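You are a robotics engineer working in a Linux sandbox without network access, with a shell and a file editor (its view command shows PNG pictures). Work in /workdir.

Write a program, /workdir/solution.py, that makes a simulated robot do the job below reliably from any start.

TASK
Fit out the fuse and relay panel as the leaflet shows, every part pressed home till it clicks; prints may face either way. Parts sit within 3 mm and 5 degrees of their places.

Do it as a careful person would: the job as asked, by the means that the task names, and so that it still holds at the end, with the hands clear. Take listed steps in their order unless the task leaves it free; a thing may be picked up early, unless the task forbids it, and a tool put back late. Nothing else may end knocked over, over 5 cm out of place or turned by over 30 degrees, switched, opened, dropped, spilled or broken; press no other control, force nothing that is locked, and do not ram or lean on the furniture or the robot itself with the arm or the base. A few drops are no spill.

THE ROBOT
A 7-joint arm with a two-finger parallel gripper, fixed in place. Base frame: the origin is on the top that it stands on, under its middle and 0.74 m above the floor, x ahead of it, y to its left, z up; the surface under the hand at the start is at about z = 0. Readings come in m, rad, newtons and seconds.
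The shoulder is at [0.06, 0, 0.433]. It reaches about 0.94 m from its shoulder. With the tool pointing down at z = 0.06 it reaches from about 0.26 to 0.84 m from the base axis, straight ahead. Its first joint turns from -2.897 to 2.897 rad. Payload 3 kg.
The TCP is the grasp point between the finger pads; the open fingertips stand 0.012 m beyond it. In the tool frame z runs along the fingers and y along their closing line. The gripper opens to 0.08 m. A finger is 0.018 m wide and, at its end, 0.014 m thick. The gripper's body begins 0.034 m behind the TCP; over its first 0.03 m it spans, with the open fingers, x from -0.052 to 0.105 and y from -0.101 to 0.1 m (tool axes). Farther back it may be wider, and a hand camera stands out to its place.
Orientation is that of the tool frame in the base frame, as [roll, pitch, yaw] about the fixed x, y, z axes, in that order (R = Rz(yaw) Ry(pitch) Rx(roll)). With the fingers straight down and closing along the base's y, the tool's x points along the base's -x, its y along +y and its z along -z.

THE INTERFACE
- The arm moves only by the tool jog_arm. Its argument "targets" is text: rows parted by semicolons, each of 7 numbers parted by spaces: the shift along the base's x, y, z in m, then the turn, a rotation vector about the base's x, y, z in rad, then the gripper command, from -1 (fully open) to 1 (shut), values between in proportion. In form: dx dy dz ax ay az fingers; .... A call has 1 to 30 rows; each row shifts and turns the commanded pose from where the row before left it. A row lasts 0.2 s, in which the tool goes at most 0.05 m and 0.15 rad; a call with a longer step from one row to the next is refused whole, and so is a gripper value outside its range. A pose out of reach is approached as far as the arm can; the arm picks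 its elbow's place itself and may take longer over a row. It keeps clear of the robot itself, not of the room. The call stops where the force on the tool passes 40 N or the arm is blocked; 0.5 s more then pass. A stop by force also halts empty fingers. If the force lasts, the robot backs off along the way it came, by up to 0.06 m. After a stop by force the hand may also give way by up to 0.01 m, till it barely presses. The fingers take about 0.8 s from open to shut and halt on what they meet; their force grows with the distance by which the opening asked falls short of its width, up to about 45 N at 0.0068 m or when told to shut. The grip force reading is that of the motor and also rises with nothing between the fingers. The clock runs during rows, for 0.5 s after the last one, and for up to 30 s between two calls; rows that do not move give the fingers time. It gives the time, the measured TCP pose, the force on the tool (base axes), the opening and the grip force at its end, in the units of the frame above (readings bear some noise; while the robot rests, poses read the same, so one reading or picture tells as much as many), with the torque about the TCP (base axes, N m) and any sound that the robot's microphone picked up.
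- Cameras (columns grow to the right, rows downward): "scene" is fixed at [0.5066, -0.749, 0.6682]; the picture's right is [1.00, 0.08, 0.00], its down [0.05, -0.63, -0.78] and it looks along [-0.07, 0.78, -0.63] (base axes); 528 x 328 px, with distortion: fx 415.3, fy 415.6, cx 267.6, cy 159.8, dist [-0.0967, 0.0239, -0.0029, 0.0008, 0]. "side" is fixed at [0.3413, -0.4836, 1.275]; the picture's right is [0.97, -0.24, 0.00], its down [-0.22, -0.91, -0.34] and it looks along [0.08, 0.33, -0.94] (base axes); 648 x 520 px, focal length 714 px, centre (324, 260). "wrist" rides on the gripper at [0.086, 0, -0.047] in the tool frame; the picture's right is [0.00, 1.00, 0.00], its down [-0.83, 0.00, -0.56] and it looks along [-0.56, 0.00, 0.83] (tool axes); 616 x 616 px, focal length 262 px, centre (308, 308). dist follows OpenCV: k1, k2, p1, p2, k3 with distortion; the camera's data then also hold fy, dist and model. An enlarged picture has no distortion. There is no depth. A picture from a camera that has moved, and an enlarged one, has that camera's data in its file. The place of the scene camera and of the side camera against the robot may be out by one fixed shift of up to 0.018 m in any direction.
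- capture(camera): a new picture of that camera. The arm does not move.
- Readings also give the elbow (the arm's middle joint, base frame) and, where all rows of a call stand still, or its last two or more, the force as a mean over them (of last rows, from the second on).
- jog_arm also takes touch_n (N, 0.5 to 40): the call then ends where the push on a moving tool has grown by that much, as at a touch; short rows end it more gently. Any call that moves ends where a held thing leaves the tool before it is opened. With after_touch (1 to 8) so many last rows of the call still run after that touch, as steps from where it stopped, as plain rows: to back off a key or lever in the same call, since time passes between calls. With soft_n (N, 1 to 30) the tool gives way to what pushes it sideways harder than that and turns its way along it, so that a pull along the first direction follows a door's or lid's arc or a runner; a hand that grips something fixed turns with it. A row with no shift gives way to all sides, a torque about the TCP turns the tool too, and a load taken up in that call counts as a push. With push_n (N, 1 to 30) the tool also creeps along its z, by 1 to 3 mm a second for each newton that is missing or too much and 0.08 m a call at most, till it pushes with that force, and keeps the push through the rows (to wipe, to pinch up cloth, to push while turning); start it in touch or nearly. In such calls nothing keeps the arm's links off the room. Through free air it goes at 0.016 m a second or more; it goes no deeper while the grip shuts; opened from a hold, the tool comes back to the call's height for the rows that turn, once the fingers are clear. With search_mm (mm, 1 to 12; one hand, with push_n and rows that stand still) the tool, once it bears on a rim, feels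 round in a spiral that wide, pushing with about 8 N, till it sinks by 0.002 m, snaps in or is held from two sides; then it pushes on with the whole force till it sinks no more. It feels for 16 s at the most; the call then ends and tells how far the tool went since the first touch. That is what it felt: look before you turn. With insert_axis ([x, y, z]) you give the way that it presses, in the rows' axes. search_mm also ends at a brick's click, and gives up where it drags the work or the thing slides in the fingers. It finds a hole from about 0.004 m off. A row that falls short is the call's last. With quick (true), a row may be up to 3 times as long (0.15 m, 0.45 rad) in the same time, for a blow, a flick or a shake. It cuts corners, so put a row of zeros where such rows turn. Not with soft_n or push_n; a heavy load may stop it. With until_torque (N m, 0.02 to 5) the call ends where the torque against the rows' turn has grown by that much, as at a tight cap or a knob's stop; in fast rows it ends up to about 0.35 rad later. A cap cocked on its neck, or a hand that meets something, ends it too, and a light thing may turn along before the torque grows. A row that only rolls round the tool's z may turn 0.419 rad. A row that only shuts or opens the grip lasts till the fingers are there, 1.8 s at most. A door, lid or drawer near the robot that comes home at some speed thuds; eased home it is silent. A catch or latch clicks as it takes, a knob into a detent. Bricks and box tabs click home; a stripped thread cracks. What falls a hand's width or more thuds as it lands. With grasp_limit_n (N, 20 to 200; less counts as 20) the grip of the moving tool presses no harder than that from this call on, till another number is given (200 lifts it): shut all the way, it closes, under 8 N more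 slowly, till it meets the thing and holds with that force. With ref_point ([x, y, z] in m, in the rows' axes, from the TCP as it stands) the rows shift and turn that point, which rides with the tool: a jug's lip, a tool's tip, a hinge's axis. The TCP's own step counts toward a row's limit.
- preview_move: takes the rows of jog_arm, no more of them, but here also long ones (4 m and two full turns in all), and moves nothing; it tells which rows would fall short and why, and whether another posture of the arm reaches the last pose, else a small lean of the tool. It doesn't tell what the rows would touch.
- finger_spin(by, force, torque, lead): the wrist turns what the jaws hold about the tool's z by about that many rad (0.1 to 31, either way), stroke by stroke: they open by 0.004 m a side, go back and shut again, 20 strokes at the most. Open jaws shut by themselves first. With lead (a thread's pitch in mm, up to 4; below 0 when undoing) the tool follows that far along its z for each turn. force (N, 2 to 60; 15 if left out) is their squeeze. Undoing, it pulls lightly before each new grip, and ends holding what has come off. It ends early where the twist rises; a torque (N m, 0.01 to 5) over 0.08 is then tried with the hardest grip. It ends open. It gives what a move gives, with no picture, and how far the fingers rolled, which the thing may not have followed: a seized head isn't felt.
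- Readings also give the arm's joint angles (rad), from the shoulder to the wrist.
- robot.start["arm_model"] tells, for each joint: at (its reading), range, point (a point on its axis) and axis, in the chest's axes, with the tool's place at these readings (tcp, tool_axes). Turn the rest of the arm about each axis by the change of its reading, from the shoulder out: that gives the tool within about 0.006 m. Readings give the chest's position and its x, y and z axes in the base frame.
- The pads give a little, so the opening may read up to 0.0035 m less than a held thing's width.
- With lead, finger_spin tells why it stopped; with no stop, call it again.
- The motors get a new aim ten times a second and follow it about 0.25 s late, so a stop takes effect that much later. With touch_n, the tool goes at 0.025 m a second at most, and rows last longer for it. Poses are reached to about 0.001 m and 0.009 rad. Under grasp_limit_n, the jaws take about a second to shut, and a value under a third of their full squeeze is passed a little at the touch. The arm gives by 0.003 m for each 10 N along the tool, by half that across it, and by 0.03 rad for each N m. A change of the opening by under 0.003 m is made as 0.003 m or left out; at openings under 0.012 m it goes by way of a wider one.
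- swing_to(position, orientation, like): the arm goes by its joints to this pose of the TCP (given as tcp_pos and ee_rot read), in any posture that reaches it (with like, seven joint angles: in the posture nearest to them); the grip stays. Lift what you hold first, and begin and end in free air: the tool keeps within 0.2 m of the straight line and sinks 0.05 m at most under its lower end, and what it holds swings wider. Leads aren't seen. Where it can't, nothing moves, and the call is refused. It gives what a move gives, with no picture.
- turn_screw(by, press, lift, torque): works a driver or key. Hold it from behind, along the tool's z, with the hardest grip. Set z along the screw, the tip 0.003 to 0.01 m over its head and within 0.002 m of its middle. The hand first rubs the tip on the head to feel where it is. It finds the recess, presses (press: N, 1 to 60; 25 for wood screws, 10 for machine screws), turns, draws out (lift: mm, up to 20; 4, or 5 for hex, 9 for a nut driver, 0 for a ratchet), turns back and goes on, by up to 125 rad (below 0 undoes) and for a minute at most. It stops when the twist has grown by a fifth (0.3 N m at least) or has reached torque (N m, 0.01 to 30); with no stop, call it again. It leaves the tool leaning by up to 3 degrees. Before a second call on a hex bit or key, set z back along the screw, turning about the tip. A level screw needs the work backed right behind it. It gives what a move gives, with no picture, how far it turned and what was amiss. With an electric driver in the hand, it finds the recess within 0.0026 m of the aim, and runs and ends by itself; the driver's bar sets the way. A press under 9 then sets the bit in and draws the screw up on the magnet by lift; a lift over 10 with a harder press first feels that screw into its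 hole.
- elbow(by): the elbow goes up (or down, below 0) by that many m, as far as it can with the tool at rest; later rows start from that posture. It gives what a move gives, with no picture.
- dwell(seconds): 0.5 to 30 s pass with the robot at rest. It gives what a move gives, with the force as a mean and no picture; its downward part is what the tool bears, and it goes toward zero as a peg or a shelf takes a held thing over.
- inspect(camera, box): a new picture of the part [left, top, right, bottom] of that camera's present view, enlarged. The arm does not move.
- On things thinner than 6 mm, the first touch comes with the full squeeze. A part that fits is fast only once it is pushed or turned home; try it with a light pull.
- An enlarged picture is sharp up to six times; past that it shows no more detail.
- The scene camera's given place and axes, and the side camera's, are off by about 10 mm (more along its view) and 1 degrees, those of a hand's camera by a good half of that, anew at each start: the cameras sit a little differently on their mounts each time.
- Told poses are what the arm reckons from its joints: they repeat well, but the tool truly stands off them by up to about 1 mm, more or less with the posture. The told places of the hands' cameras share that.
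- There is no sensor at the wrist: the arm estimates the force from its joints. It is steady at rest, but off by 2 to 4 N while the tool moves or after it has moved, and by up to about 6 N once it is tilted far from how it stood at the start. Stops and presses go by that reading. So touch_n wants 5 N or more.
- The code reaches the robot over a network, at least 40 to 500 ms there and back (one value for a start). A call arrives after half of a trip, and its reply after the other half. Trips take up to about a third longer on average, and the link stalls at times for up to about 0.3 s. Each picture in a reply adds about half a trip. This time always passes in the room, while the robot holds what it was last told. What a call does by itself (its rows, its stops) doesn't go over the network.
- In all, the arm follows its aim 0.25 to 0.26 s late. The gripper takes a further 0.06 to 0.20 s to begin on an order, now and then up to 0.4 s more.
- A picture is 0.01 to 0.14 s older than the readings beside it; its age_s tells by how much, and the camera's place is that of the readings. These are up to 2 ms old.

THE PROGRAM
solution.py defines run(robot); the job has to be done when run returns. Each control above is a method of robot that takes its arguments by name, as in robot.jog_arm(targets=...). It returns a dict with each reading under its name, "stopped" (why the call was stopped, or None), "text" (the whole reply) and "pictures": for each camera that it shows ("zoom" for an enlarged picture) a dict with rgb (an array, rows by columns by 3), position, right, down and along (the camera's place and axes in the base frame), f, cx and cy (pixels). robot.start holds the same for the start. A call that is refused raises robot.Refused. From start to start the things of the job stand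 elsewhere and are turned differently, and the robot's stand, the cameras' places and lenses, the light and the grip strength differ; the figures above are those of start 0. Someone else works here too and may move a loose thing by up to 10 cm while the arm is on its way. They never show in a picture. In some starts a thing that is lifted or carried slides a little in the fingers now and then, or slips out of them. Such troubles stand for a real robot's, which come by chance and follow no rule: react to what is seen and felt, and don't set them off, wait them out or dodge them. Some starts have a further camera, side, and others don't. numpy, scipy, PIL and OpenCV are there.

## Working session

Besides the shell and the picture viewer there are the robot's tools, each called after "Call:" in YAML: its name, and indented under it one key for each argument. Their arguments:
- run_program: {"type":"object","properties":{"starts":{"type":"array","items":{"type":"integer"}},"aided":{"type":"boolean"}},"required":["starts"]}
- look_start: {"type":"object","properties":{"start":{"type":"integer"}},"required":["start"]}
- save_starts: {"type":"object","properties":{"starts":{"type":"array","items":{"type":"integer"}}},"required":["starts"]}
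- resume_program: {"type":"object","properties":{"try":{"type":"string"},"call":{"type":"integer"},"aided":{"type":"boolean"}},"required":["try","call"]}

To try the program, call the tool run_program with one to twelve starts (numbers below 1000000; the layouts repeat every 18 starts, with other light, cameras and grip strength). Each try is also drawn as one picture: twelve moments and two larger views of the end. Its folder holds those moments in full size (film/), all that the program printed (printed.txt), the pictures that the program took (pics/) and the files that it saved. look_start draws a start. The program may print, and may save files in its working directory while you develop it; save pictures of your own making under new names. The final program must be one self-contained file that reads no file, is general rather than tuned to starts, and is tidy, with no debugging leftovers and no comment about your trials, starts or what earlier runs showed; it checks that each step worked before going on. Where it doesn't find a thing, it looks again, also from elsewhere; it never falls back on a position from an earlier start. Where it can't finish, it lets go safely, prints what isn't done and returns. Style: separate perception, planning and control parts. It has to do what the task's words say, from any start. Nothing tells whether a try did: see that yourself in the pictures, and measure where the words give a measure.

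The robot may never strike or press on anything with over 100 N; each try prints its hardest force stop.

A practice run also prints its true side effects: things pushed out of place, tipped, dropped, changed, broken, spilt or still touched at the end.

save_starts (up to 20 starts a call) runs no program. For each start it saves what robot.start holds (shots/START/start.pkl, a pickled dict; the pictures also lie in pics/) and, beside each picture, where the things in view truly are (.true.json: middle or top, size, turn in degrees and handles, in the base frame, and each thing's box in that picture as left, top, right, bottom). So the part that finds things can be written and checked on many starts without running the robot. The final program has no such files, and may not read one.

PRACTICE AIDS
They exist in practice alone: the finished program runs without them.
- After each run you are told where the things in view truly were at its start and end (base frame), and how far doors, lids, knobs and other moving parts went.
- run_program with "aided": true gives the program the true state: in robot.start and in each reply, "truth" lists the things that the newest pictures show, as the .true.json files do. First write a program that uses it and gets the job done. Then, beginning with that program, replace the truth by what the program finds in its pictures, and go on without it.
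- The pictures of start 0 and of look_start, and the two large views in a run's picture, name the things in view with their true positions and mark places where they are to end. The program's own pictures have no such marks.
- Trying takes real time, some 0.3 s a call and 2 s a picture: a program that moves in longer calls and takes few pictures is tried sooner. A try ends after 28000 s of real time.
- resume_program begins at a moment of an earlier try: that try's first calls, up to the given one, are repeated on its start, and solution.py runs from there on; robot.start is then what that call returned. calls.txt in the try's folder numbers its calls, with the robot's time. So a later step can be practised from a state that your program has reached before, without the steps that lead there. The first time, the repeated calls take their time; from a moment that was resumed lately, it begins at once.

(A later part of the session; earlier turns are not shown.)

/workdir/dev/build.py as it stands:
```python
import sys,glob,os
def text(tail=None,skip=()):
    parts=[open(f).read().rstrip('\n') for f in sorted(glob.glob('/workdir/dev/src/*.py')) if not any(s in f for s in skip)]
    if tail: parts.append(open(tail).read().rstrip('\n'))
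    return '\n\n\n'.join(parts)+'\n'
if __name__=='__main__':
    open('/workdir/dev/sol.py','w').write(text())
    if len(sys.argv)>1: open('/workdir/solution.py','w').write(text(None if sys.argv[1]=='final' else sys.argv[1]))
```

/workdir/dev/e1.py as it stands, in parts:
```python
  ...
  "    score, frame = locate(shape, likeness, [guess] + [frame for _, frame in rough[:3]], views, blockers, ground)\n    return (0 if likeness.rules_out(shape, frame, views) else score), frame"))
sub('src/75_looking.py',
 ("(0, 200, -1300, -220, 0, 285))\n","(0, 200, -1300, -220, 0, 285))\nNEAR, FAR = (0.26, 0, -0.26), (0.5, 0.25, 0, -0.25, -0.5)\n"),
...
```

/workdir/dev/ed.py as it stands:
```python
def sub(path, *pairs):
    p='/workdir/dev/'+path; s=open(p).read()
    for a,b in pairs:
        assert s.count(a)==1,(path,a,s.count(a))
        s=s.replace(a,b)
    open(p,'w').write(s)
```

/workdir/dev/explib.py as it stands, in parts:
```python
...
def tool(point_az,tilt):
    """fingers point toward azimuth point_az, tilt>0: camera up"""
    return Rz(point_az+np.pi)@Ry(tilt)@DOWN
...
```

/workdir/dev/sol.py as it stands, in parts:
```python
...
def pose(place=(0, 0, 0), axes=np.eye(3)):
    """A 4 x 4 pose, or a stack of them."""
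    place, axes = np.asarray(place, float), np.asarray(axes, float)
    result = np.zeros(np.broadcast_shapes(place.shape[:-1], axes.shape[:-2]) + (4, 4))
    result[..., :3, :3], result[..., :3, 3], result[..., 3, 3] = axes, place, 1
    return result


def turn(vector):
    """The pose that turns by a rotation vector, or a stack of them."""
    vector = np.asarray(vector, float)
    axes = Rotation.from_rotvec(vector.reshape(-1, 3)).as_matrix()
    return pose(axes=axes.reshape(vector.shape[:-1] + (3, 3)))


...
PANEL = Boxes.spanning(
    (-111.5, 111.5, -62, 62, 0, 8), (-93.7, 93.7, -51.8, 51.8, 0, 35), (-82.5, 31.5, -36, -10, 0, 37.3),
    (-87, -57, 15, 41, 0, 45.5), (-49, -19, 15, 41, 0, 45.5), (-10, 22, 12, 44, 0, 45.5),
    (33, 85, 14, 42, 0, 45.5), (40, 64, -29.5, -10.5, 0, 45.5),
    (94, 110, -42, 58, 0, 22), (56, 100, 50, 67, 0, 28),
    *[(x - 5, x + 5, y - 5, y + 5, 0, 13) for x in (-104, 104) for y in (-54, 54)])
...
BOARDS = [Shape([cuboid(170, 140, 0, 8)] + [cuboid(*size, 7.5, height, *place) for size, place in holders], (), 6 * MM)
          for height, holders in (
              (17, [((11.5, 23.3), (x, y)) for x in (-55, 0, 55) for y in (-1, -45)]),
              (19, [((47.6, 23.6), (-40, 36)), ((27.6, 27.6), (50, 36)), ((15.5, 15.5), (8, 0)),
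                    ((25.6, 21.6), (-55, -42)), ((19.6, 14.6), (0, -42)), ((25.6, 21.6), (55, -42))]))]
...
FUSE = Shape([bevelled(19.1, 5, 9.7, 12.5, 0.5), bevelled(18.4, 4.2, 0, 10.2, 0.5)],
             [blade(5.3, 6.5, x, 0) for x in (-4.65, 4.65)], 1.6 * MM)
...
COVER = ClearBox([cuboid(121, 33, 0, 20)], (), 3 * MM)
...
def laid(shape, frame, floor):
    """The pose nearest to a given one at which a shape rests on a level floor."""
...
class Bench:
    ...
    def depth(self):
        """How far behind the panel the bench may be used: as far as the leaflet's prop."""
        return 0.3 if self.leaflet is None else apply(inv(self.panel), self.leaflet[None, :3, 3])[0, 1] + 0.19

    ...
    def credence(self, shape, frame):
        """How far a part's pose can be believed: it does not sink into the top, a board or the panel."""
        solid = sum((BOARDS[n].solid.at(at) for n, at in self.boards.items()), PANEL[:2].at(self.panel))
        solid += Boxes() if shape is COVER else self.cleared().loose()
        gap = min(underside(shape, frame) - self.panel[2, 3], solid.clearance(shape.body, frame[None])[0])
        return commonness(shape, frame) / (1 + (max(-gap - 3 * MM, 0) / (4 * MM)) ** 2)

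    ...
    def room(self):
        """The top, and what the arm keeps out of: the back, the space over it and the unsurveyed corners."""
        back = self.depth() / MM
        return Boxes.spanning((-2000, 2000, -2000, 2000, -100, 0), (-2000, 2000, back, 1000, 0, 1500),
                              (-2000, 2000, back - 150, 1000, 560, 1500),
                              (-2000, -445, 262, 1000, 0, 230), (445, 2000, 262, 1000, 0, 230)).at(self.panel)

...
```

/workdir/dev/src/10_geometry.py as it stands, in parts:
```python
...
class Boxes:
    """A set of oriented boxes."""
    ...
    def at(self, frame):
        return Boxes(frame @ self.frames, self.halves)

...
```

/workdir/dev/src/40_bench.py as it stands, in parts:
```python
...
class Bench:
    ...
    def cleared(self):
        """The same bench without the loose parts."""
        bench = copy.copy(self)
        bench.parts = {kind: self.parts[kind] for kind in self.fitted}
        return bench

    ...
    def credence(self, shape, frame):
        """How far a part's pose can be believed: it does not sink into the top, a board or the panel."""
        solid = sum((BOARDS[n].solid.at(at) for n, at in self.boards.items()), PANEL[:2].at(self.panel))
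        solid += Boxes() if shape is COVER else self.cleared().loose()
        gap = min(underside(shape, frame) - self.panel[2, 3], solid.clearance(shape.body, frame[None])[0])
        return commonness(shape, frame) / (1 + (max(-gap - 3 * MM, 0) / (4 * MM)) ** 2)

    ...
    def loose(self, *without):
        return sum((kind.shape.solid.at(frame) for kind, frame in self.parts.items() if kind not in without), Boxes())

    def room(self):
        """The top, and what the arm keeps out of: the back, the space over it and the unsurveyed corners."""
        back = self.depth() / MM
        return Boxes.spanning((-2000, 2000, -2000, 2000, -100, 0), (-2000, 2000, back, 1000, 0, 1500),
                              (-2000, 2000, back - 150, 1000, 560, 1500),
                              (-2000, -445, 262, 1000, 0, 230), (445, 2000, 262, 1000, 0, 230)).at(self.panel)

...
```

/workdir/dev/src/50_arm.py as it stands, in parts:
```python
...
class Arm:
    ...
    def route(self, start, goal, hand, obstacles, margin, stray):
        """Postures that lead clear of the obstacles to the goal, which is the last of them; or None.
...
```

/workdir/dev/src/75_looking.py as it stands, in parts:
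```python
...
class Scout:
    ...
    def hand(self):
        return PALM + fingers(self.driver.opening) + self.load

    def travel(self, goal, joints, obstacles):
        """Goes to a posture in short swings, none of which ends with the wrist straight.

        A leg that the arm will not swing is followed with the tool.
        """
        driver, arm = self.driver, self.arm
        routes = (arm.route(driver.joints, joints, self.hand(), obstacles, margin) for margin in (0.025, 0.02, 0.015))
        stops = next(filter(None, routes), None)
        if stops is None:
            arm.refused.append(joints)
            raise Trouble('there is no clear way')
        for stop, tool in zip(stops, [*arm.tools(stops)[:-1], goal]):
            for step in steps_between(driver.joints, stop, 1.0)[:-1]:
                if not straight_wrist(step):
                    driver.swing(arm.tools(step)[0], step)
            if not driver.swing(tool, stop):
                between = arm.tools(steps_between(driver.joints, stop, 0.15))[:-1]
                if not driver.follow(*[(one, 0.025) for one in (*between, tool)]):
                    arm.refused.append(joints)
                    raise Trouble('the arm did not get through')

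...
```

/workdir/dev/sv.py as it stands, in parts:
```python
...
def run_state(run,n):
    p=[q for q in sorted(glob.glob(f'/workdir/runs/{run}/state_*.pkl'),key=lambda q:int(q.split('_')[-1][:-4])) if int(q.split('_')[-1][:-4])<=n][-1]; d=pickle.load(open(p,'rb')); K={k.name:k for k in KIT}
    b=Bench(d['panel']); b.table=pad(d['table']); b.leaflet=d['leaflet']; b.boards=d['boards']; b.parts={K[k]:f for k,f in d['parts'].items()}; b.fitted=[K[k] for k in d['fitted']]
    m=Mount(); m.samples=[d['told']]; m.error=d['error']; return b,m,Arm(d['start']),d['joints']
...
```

```bash
cd /workdir/dev; python3 - <<'E'
from ed import sub
sub('src/75_looking.py',
('''        A leg that the arm will not swing is followed with the tool.
        """
        driver, arm = self.driver, self.arm
        routes = (arm.route(driver.joints, joints, self.hand(), obstacles, margin) for margin in (0.025, 0.02, 0.015))
''','''        A part in the hand keeps near the straight way if it can, so that it would fall on the bench.
        A leg that the arm will not swing is followed with the tool.
        """
        driver, arm = self.driver, self.arm
        strays = (0.1, 0.16, np.inf) if len(self.load) else (np.inf,)
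        routes = (arm.route(driver.joints, joints, self.hand(), obstacles, margin, stray)
                  for stray in strays for margin in (0.025, 0.02, 0.015))
'''))
sub('src/40_bench.py',
('''        """How far a part's pose can be believed: it does not sink into the top, a board or the panel."""
        solid = sum((BOARDS[n].solid.at(at) for n, at in self.boards.items()), PANEL[:2].at(self.panel))
        solid += Boxes() if shape is COVER else self.cleared().loose()
''','''        """How far a part's pose can be believed: within the working room, and not sunk into something solid."""
        solid = sum((BOARDS[n].solid.at(at) for n, at in self.boards.items()), PANEL[:2].at(self.panel))
        solid += self.room()[1:] + (Boxes() if shape is COVER else self.cleared().loose())
'''))
E
python3 build.py; python3 -c "import sol"; cat t_corr.py; grep -n "route(" src/*.py
```

```text
from sv import *
import re,multiprocessing as mp
cv2.setNumThreads(1)
def cases(run):
    prev=None; seq=[]
    for l in open(f'/workdir/runs/{run}/calls2.txt'):
        m=re.search(r' w (\S+) (\S+) q (\[.*?\]) (\[.*?\]|0) ',l)
        if not m: continue
        w,f,q=float(m.group(1)),float(m.group(2)),np.array(eval(m.group(3))); hold=w>0.003 and f>10
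        if 'swing_to' in l and hold and (seq or prev):
            seq.append((int(l.split()[0]),q,w))
            if len(seq)==1: q0=prev[0]
        else:
            if seq and hold: yield q0,seq
            seq=[]
        prev=(q,) if hold else None
def one(run):
    out=[]
    for q0,seq in cases(run):
        n,q1,w=seq[-1]
        b,m,arm,_=run_state(run,n)
        t0=arm.tools(q0)[0]
        held=min(b.missing(),key=lambda k: norm(middle(k.shape,b.parts[k])[:2]-t0[:2,3]) if k in b.parts else 9)
        ob=b.obstacles(held); hand=PALM+fingers(w)+Boxes.spanning((-15,15,-10,10,-5,25))
        ends=arm.tools([q0,q1])[:,:3,3]
        old=norm(off_line(arm.tools(np.array([s[1] for s in seq]))[:,:3,3],*ends),axis=1).max()
        t=time.time()
        for i,(stray,margin) in enumerate(TRY):
            r=arm.route(q0,q1,hand,ob,margin,stray)
            if r: break
        if not r: out.append((run,n,old,9,0,0,time.time()-t,0,len(seq),0)); continue
        P=np.concatenate([steps_between(a,c,0.05) for a,c in zip([q0]+r,r)]); T=apply(inv(b.panel),arm.tools(P)[:,:3,3])
        out.append((run,n,old,i,T[:,1].min(),T[:,2].max(),time.time()-t,sum(len(steps_between(a,c,1.0)) for a,c in zip([q0]+r,r)),len(seq),np.abs(P[:,5]).min()))
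    return out
TRY=[(0.1,0.025),(0.1,0.015),(0.16,0.02),(np.inf,0.025)]
if __name__=='__main__':
    runs=[d.split('/')[-1] for g in sys.argv[1].split(',') for d in sorted(glob.glob('/workdir/runs/'+g)) if glob.glob(d+'/state_*')]
    with mp.Pool(2) as p: R=sum(p.map(one,runs,1),[])
    A=np.array([r[2:] for r in R]); print(len(A),'levels',np.bincount(A[:,1].astype(int)),'ymin',np.percentile(A[:,2],[0,1,10]),'zmax',np.percentile(A[:,3],[50,90,99,100]),'time',np.percentile(A[:,4],[50,90,99,100]),'swings new/old',A[:,5].mean(),A[:,6].mean(),'max',A[:,5].max(),A[:,6].max())
    for r in R:
        if r[3]>0: print(r[0],r[1],np.round(r[2:],2))
src/50_arm.py:152:    def route(self, start, goal, hand, obstacles, margin, stray):
src/75_looking.py:30:        routes = (arm.route(driver.joints, joints, self.hand(), obstacles, margin, stray)
```

```bash
cd /workdir/dev; cat src/60_holds.py
```

```text
# ======================================================================================
# Planning: how to take a part and where to put it
# ======================================================================================

PAD_STEP = 0.75 * MM
PAD = np.array([(x + 0.5, 0, z + 0.5) for x in range(-12, 12) for z in range(-8, 16)]) * PAD_STEP
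TIP_HEIGHTS = np.array([0.8, 1.6, 3, 4.5, 6, 9, 13, 19, 27]) * MM
MARGIN = 0.6 * MM
LET_GO = 4 * MM
HOVER = 0.11


def lean_of(tool):
    return np.arctan2(norm(tool[:2, 2]), -tool[2, 2])


def hand_at_work(opening, shut_to=None):
    return PALM.grown(np.array([[3], [3], [0.8], [3], [3]]) * MM) + fingers(opening, shut_to)


def grasps(shape, frame, closing, lean, step, heights):
    """Tool poses in a part's frame that close along one of its axes, and the cost of each.

    The tool comes from above, with its tips at the heights over the part's underside,
    and leans so that its camera rises.
    """
    down = unit(-frame[2, :3] * (1 - np.abs(closing)))
    ahead = np.cross(closing, down)
    cos, sin = np.cos(lean), np.sin(lean)
    axes = np.transpose([ahead * cos - down * sin, closing, down * cos + ahead * sin])
    corners = shape.corners - shape.middle
    reach, bottom = min((corners @ ahead).max(), 25 * MM) + 15 * MM, (corners @ down).max()
    depths = bottom - heights[heights < np.ptp(corners @ down)] - 9 * MM * abs(sin) - 12 * MM * cos
    places = np.arange(-reach, reach, step)[:, None, None] * ahead + depths[:, None] * down
    places = places.reshape(-1, 3) + shape.middle
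    if closing[2]:
        places[:, 2] = (shape.corners[:, 2].min() + shape.corners[:, 2].max()) / 2
    pads = places[:, None] + PAD @ axes.T
    low = np.resize(heights[:len(depths)], len(places)) < 2 * MM
    centre, halves = shape.bearing(closing)
    bears = np.all((np.abs(pads - centre) < halves) | (closing != 0), axis=2)
    area = bears.sum(axis=1) * PAD_STEP ** 2
    lever = np.abs(np.sum((pads - shape.middle) @ ahead * bears, axis=1)) / np.maximum(bears.sum(axis=1), 1)
    enough = area >= (0.55 * 4 * halves[0] * halves[1] if closing[2] and shape is not COVER else 8 * MM ** 2)
    costs = 12 * MM / np.sqrt(area + 1e-9) + 25 * lever + 0.12 * low
    return pose(places[enough], axes), costs[enough]


def touches(shape, frame):
    """Tool poses that put the shut fingertips on a part's top, and the cost of each.

    Leaning fingers reach past the middle, so that the part does not tip as they draw it.
    """
    leans, yaws = np.meshgrid(np.array([0, 15, -15, 27, -27, 36, 42, 46, 50, 53]) * DEG, np.arange(0, 360, 6) * DEG)
    leans, yaws, centre = leans.reshape(-1, 1), yaws.reshape(-1, 1), middle(shape, frame)
    enter, leave = shape.body.at(frame).crossings(centre[None], Z[None])
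    tips = (12 * Z - 9 * np.sign(leans) * X) * MM
    past = pose(X * np.sign(leans) * (0.35 * shape.size.min() + 1.2 * MM))
    tops = pose(centre + Z * leave[enter < leave].max()) @ turn(Z * yaws) @ past
    return tops @ turn(X * np.pi) @ turn(Y * leans) @ pose(-tips), 0.7 * np.abs(leans[:, 0])


def path_lengths(free, start):
    """How far each free cell of a raster is from a start, in cells; those at the edge of the free room count double."""
    lengths, toll = np.full(free.shape, np.inf), ~ndimage.binary_erosion(free, np.ones((3, 3)))
    for _ in range(2 * len(free)):
        lengths[start] = 0
        onward = ndimage.grey_erosion(lengths, structure=-np.hypot(*np.mgrid[-1:2, -1:2]), mode='nearest') + toll
        lengths = np.where(free, np.minimum(lengths, onward), np.inf)
    return lengths


def descent(lengths, end):
    """The rows and columns of the shortest path back to the start, from the cell with a flat index."""
    padded, path = np.pad(lengths, 1, constant_values=np.inf), [np.array(np.unravel_index(end, lengths.shape))]
    while lengths[tuple(path[-1])] > 0:
        row, column = path[-1]
        around = padded[row:row + 3, column:column + 3] + 0.99 * np.hypot(*np.mgrid[-1:2, -1:2])
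        path.append(path[-1] + np.unravel_index(around.argmin(), (3, 3)) - 1)


class Hold:
    """A grasp on a part: the tool's pose in the part's frame and where it takes it, and the part's goal."""

    def __init__(self, local, tool, width, opening, goal, cost):
        self.local, self.tool, self.width, self.opening, self.goal, self.cost = local, tool, width, opening, goal, cost
        self.take = self.leave = self.rest = self.slide = self.held = None


class Approach:
    """A straight way to a pose of the tool, from a posture in free air."""

    def __init__(self, tool, hover, joints, cost):
        self.tool, self.hover, self.joints, self.cost = tool, hover, joints, cost
        self.back = unit(hover[:3, 3] - tool[:3, 3])


def approaches(arm, tools, hand, obstacles, joints_now, upright=False):
    """The best approach to each of the tool poses, or None: from above between the fingers, or else along them."""
    found = [None] * len(tools)
    index, joints = arm.postures(tools)
    above = unit(Z - tools[:, :3, 1] * tools[:, 2:3, 1])
    for extra, backs in ((0, above), (0.5, -tools[:, :3, 2]))[:1 if upright else 2]:
        way = pose(backs[:, None] * np.array([0, 0.1, 0.25, 0.45, 0.7, 1])[:, None] * HOVER) @ tools[:, None]
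        gaps = obstacles.clearance(hand, way.reshape(-1, 4, 4)).reshape(len(tools), -1)
        free = ((gaps.min(axis=1) > 0) & (gaps[:, -1] > 0.008))[index]
        if not free.any():
            continue
        lows = joints[free]
        highs, reached = arm.solve(way[index[free], -1], lows)
        reached &= np.minimum(arm.clearance(lows, obstacles), arm.clearance(highs, obstacles)) > 0.008
        costs = (extra + 0.5 * np.maximum(arm.strain(lows), arm.strain(highs))
                 + 0.1 * norm(highs - joints_now, axis=1) + 0.5 * np.maximum(np.abs(highs - lows).max(axis=1) - 0.5, 0))
        for n, high, cost in zip(index[free][reached], highs[reached], costs[reached]):
            if found[n] is None or cost < found[n].cost:
                found[n] = Approach(tools[n], way[n, -1], high, cost)
    return found


def lies_well(shape, frame):
    """Whether a part rests on a face from which it can be fitted."""
    up = frame[2, :3]
    return up[2] > 0.9 if shape is COVER else abs(up[1]) > 0.9 if shape is FUSE else abs(up[2]) < 0.1


def releases(shape, frame, closing, floor, suits):
    """Poses at which a part may be let go, each with the pose in which it then comes to rest.

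    One whose pose does not suit is also let go past its tipping point. The cover is righted by way of its end.
    """
    stands = [laid(shape, frame @ turn(closing * quarter * np.pi / 2), floor) for quarter in (0, 1, -1)]
    found = [(rest, rest) for rest in stands if suits(rest)]
    if suits(stands[0]):
        return found
    ends, margins = (stands[1:], [12]) if shape is COVER else (stands[:1], [10, 25])
    for upright, axis in itertools.product(ends, np.concatenate([np.eye(3), -np.eye(3)])):
        fallen = laid(shape, upright @ turn(axis * np.pi / 2), floor)
        if suits(fallen):
            tipping = np.arctan2(*(np.abs(one[2, :3]) @ shape.size for one in (fallen, upright)))
            found += [(lowered(shape, upright @ turn(axis * (tipping + margin * DEG)), floor), fallen)
                      for margin in margins]
    return found + [(stands[0], stands[0])] * int(shape is COVER or lies_well(shape, stands[0]))


class Planner:
    """Finds holds that the hand and the arm have room for, both where a part lies and at its goal."""

    def __init__(self, arm, bench, joints):
        self.arm, self.bench, self.joints = arm, bench, joints

    def holds(self, kind, frame, as_if, closing, leans, heights, step, goals, here, there):
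        """The best hold for each lean and goal; as_if is the pose that the part takes as the fingers close."""
        shape, found = kind.shape, []
        width = np.ptp(apply(frame, shape.corners) @ as_if[:3, :3] @ closing)
        here = here.near(frame[:3, 3], 0.2)
        for lean in np.array(leans) * DEG:
            local, costs = grasps(shape, as_if, closing, lean, step, heights)
            if not len(local):
                continue
            wide, narrow = (here.clearance(hand_at_work(width + play, width), as_if @ local, 0.005) >= MARGIN
                            for play in (7 * MM, 4 * MM))
            costs = np.where(narrow & (shape.solid.clearance(PALM, local) > 3 * MM), costs + 0.4 * ~wide, np.inf)
            for goal in goals:
                if np.isfinite(costs.min()) and lean_of(goal @ local[0]) < 62 * DEG:
                    around = there.near(goal[:3, 3], 0.2)
                    room = around.clearance(hand_at_work(width + LET_GO, width), goal @ local, 0.005)
                    total = np.where(room < MARGIN, np.inf, costs)
                    n = total.argmin()
                    if np.isfinite(total[n]):
                        opening = width + (7 * MM if wide[n] else 4 * MM)
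                        found.append(Hold(local[n], as_if @ local[n], width, opening, goal, total[n]))
        return found

    def reachable(self, holds, here):
        """Those of the holds that the arm can take, cheapest first."""
        for opening in {hold.opening for hold in holds}:
            some = [hold for hold in holds if hold.opening == opening]
            tools = np.array([hold.tool for hold in some])
            for hold, take in zip(some, approaches(self.arm, tools, hand_at_work(opening), here, self.joints)):
                hold.take = take
        for hold in holds:
            hold.cost += self.shyness(hold.tool)
        return sorted((hold for hold in holds if hold.take), key=lambda hold: hold.cost + hold.take.cost)

    def shyness(self, tool):
        """The cost of a tool's pose for being like those that have failed."""
        gaps = [difference(tool, failed) for failed in self.bench.shunned]
        return sum(1.5 * np.exp(-norm(shift) / 0.02 - norm(spin) / 0.6) for shift, spin in gaps)

    def fitting_holds(self, kind, frame, here):
        """Holds in which a part can be turned upright and started in its place."""
        shape, start, up = kind.shape, raised(self.bench.home(kind), kind.parting), frame[2, :3]
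        goals = [start @ turn(Z * yaw) for yaw in np.linspace(0, 2 * np.pi, 12 if shape is BUNG else 2, endpoint=False)]
        there = self.bench.obstacles(kind) + PANEL.at(raised(self.bench.panel, kind.sinking))
        if up[2] > 0.9:
            holds = [hold for closing in (Y, -Y) for hold in self.holds(
                kind, frame, frame, closing, (-15, 0, 15, 30, 45), TIP_HEIGHTS[3:], 5 * MM, goals, here, there)]
            for hold in holds:
                hold.cost += 1.5 * lean_of(hold.local)
            return holds
        if not lies_well(shape, frame) or norm(difference(laid(shape, frame, 0), frame)[1]) > DEG:
            return []
        closing = np.cross(np.round(up), Z)
        return self.holds(kind, frame, frame, closing, (44, 47, 50, 52), TIP_HEIGHTS[:1], 0.5 * MM, goals, here, there)

    def hemmed_in(self, kind, frame):
        """Whether a relay lies so that it would be held along the row, where its twin leaves room at a corner only."""
        return kind.shape is RELAY and abs(frame[2, 1]) > 0.9 and RELAY in [other.shape for other in self.bench.fitted]

    def fit(self, kind, fussy):
        """The best hold that takes a part to its place; or None. If fussy, it is not by a mere corner."""
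        if fussy and self.hemmed_in(kind, self.bench.parts[kind]):
            return None
        here = self.bench.obstacles(kind)
        holds = self.reachable(self.fitting_holds(kind, self.bench.parts[kind], here), here)
        for hold in holds[:16]:
            hold.leave, = approaches(self.arm, (hold.goal @ hold.local)[None], hand_at_work(hold.width), here,
                                     hold.take.joints, upright=True)
        return min((hold for hold in holds if hold.leave), default=None,
                   key=lambda hold: hold.cost + hold.take.cost + hold.leave.cost)

    def moving_holds(self, kind, frame, here, skews):
        """Holds in which a part can be laid on a bare table; the fingers may turn it a little as they close."""
        def suits(rest):
            return lies_well(shape, rest) and not self.hemmed_in(kind, rest)

        shape, table, found = kind.shape, self.bench.room()[:1], []
        for axis, skew in itertools.product(np.eye(3), skews):
            along = frame[:3, :3] @ axis
            if abs(along[2]) > 0.75 or np.ptp(shape.corners @ axis) > 0.07:
                continue
            slopes = {np.clip(np.arcsin(along[2]), -limit, limit).round(2) for limit in (25 * DEG, 10 * DEG, 0)}
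            for slope, side in itertools.product(slopes, (1, -1)):
                wanted = turn(Z * (heading(along) + skew * DEG))[:3, :3] @ [np.cos(slope), 0, np.sin(slope)]
                twist = swing_between(axis, wanted @ frame[:3, :3])
                as_if = moved(shape, frame, [0, 0, 0, *twist])
                pairs = releases(shape, as_if, axis, self.bench.panel[2, 3] + MM, suits)
                for hold in self.holds(kind, frame, as_if, side * axis, (-30, -15, 0, 15, 30, 42, 52), TIP_HEIGHTS,
                                       2.5 * MM, [goal for goal, _ in pairs], here, table):
                    hold.rest = next(rest for goal, rest in pairs if goal is hold.goal)
                    leans = lean_of(hold.tool) + lean_of(hold.goal @ hold.local)
                    fall = norm(difference(hold.rest, hold.goal)[1])
                    hold.cost += 1.5 * axis[2] + 4 * norm(twist) + 0.7 * leans + 1.2 * fall + 6 * (not suits(hold.rest))
                    found.append(hold)
        return found

    def move(self, kind, skews):
        """The best hold that takes a part to a free spot from which it can be fitted; or None."""
        frame, here = self.bench.parts[kind], self.bench.obstacles(kind)
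        for skew in skews:
            for hold in self.reachable(self.moving_holds(kind, frame, here, {-skew, skew}), here)[:6]:
                if self.choose_spot(kind, hold, here):
                    return hold
        return None

    def hindrances(self, kind):
        """The loose parts that keep the hand from a part."""
        bench, frame = self.bench, self.bench.parts[kind]
        fixed = bench.cleared().obstacles()
        for hold in self.reachable(self.moving_holds(kind, frame, fixed, (-15, 0, 15)), fixed)[:1]:
            way = pose(hold.take.back * np.arange(0, 0.05, 0.01)[:, None]) @ hold.tool
            return [other for other, at in bench.parts.items() if other is not kind and other not in bench.fitted
                    and other.shape.solid.at(at).clearance(hand_at_work(hold.opening, hold.width), way).min() < 2 * MM]
        return []

    def awkwardness(self, kind, shifts, here):
        """How hard a part would be to take after each of some level shifts."""
        shape, frame = kind.shape, self.bench.parts[kind]
        floor, ends = underside(shape, frame), middle(shape, frame) * [1, 1, 0] + shifts
        holds = self.moving_holds(kind, laid(shape, frame, floor), Boxes(), (0,))
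        free = [here.clearance(hand_at_work(hold.opening + 8 * MM), pose(shifts) @ hold.tool, MM) > 0 for hold in holds]
        reach = np.abs(norm(ends[:, :2] - self.arm.shoulder[:2], axis=1) - 0.47)
        outside = norm(np.maximum(np.abs(apply(inv(self.bench.panel), ends)[:, :2]) - [0.38, 0.24], 0), axis=1)
        return (3 / (0.5 + np.sqrt(np.sum(free, axis=0))) + 15 * np.maximum(reach - 0.22, 0) + 30 * outside
                + 100 * here.distances(ends + Z * (floor - MM)).min(axis=1))

    def drag(self, kind):
        """The best way to slide a part under the shut fingertips to where it is easier to take; or None."""
        frame, here, hand = self.bench.parts[kind], self.bench.obstacles(kind), hand_at_work(0)
        tools, costs = touches(kind.shape, frame)
        gaps = here.clearance(hand, tools, 4 * MM)
        holds = self.reachable([Hold(inv(frame) @ tool, tool, 0, 0, None, cost - 200 * gap)
                                for tool, cost, gap in zip(tools, costs, gaps) if gap > MARGIN], here)
        grid = Grid(np.eye(4), 0.3, 0.3, 0.01)
        shifts, start = grid.points.reshape(-1, 3), grid.points[..., 0].size // 2
        room = here.clearance(kind.shape.solid, pose(shifts + Z * 2 * MM) @ frame, 1.5 * MM)
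        free = room > room[start] - 0.5 * MM
        awkward = np.full(len(shifts), np.inf)
        awkward[free] = self.awkwardness(kind, shifts[free], here)
        for hold in holds[:4] + holds[4::len(holds) // 12 + 1]:
            passable = free & (here.clearance(hand, pose(shifts) @ hold.tool, MM) > MARGIN)
            lengths = path_lengths(passable.reshape(grid.points.shape[:2]), tuple(grid.middle))
            totals = awkward + 3 * grid.step * lengths.ravel()
            if totals.min() > totals[start] - 0.1:
                continue
            hold.slide = grid.place(descent(lengths, totals.argmin())[::-1, ::-1])
            way = pose(hold.slide) @ hold.tool
            joints, reached = self.arm.solve(way, np.tile(hold.take.joints, (len(way), 1)))
            if reached.all() and self.arm.clearance(joints, here).min() > 0.008:
                hold.leave, = approaches(self.arm, way[-1:], hand, here, joints[-1])
                hold.rest = pose(hold.slide[-1]) @ frame
                if hold.leave:
                    return hold
        return None

    def choose_spot(self, kind, hold, here):
        """Puts the goal of a hold where there is room to set the part down and to take it again."""
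        shape, bench = kind.shape, self.bench
        goal, rest = (pose(-middle(shape, frame) * [1, 1, 0]) @ frame for frame in (hold.goal, hold.rest))
        rest = pose(-Z * MM) @ rest
        bare, table = Planner(self.arm, bench.cleared(), self.joints), bench.room()[:1]
        again = (bare.fitting_holds(kind, rest, table) if lies_well(shape, rest)
                 else bare.moving_holds(kind, rest, table, (0,)))
        if not again:
            return False
        again = min(again, key=lambda other: other.cost)
        places = np.array([bench.place(x, y) * [1, 1, 0]
                           for x in np.arange(-0.3, 0.31, 0.05) for y in np.arange(-0.28, -0.1, 0.04)])
        spots = (pose(places)[:, None] @ turn(Z * np.arange(8)[:, None] * np.pi / 4)).reshape(-1, 4, 4)
        things = here[1:]
        hands = [(hand_at_work(hold.opening), spots @ goal @ hold.local),
                 (hand_at_work(again.opening), spots @ again.tool)]
        room = np.min([things.clearance(shape.solid, spots @ rest) - 0.015]
                      + [things.clearance(*hand) for hand in hands], axis=0)
        wrists = hands[1][1][:, :3, 3] - 0.2 * hands[1][1][:, :3, 2]
        costs = (8 * np.abs(norm(wrists[:, :2] - self.arm.shoulder[:2], axis=1) - 0.42)
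                 + norm(spots[:, :2, 3] - hold.tool[:2, 3], axis=1)
                 + 0.3 * norm(difference(hands[0][1], hold.tool)[1], axis=1)
                 + 0.5 * norm(unit(hands[1][1][:, :2, 2] + 1e-9) - unit(spots[:, :2, 3]), axis=1)
                 + 12 * np.maximum(-0.18 - apply(inv(bench.panel), spots[:, :3, 3])[:, 1], 0))
        order = [n for n in np.argsort(costs) if room[n] > 0.01][:40]
        if not order:
            return False
        downs, ups = (approaches(self.arm, tools[order], hand, here, hold.take.joints, upright=True)
                      for hand, tools in hands)
        options = [(costs[n] + down.cost + up.cost, n, down) for n, down, up in zip(order, downs, ups) if down and up]
        if options:
            _, n, hold.leave = min(options)
            hold.goal, hold.rest = spots[n] @ goal, spots[n] @ rest
        return bool(options)

    def press(self, kind):
        """The approach of the shut fingertips to the top of a part that is home; or None."""
        top = self.bench.home(kind) @ pose(Z * (kind.shape.corners[:, 2].max() + 13.5 * MM))
        tools = top @ turn(Z * np.arange(4)[:, None] * np.pi / 2) @ turn(X * np.pi)
        ways = approaches(self.arm, tools, hand_at_work(0), self.bench.obstacles(kind), self.joints, upright=True)
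        way = min(filter(None, ways), key=lambda one: one.cost, default=None)
        if way:
            way.tool = pose(-Z * 1.5 * MM) @ way.tool
        return way
```

```bash
cd /workdir/dev; python3 build.py tail.py; awk 'length>120' sol.py | wc -l; OMP_NUM_THREADS=1 python3 - <<'E'
from sv import *
b,m,arm,_=run_state('037_95',900) if glob.glob('/workdir/runs/037_95') else run_state(sorted(glob.glob('/workdir/runs/037*95*'))[0].split('/')[-1],900)
for p in [(0.52,0.28),(0.4,0.2),(0.3,0.0),(-0.43,0.25)]:
    F=laid(FUSE,b.panel@pose((*p,0.01))@turn(X*np.pi/2),b.panel[2,3])
    print(p,b.credence(FUSE,F))
print(b.depth())
E
```

```text
0
(0.52, 0.28) 0.7840094235396222
(0.4, 0.2) 1.0
(0.3, 0.0) 0.579470727100568
(-0.43, 0.25) 1.0
0.32903820442128057
```

```bash
cd /workdir/dev; python3 - <<'E'
from ed import sub
sub('src/40_bench.py',
('''(-2000, 2000, back, 1000, 0, 1500),''','''(-2000, 2000, back, 1000, -100, 1500),'''),
('''                              (-2000, -445, 262, 1000, 0, 230), (445, 2000, 262, 1000, 0, 230)).at(self.panel)''',
 '''                              (-2000, -445, 262, 1000, -100, 230), (445, 2000, 262, 1000, -100, 230)).at(self.panel)'''))
E
python3 build.py tail.py; awk 'length>120' sol.py | wc -l; ls /workdir/runs | tail -12; OMP_NUM_THREADS=1 python3 - <<'E'
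from sv import *
b,m,arm,_=run_state(sorted(glob.glob('/workdir/runs/037*95*'))[0].split('/')[-1],900)
for p in [(0.52,0.28),(0.4,0.2),(0.3,0.0),(-0.43,0.25),(0.45,0.265)]:
    F=laid(FUSE,b.panel@pose((*p,0.01))@turn(X*np.pi/2),b.panel[2,3])
    print(p,b.credence(FUSE,F))
E
grep -n "room()" src/*.py
```

```text
0
037_start101
037_start102
037_start103
037_start104
037_start106
037_start107
037_start90
037_start91
037_start92
037_start93
037_start94
037_start95
(0.52, 0.28) 0.06571237556822086
(0.4, 0.2) 1.0
(0.3, 0.0) 0.579470727100568
(-0.43, 0.25) 1.0
(0.45, 0.265) 0.9995735829087
src/40_bench.py:46:        solid += self.room()[1:] + (Boxes() if shape is COVER else self.cleared().loose())
src/40_bench.py:75:        return self.room() + self.screens() + self.fixtures() + self.loose(*without)
src/60_holds.py:228:        shape, table, found = kind.shape, self.bench.room()[:1], []
src/60_holds.py:312:        bare, table = Planner(self.arm, bench.cleared(), self.joints), bench.room()[:1]
src/75_looking.py:70:        wide, tiles = self.sweep(NEAR, -0.16, Z, bench.room() + STAND + UNEXPLORED)
src/75_looking.py:112:        obstacles = bench.room() + STAND + bench.screens().grown(0.02)[len(STAND):] + low_things
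```

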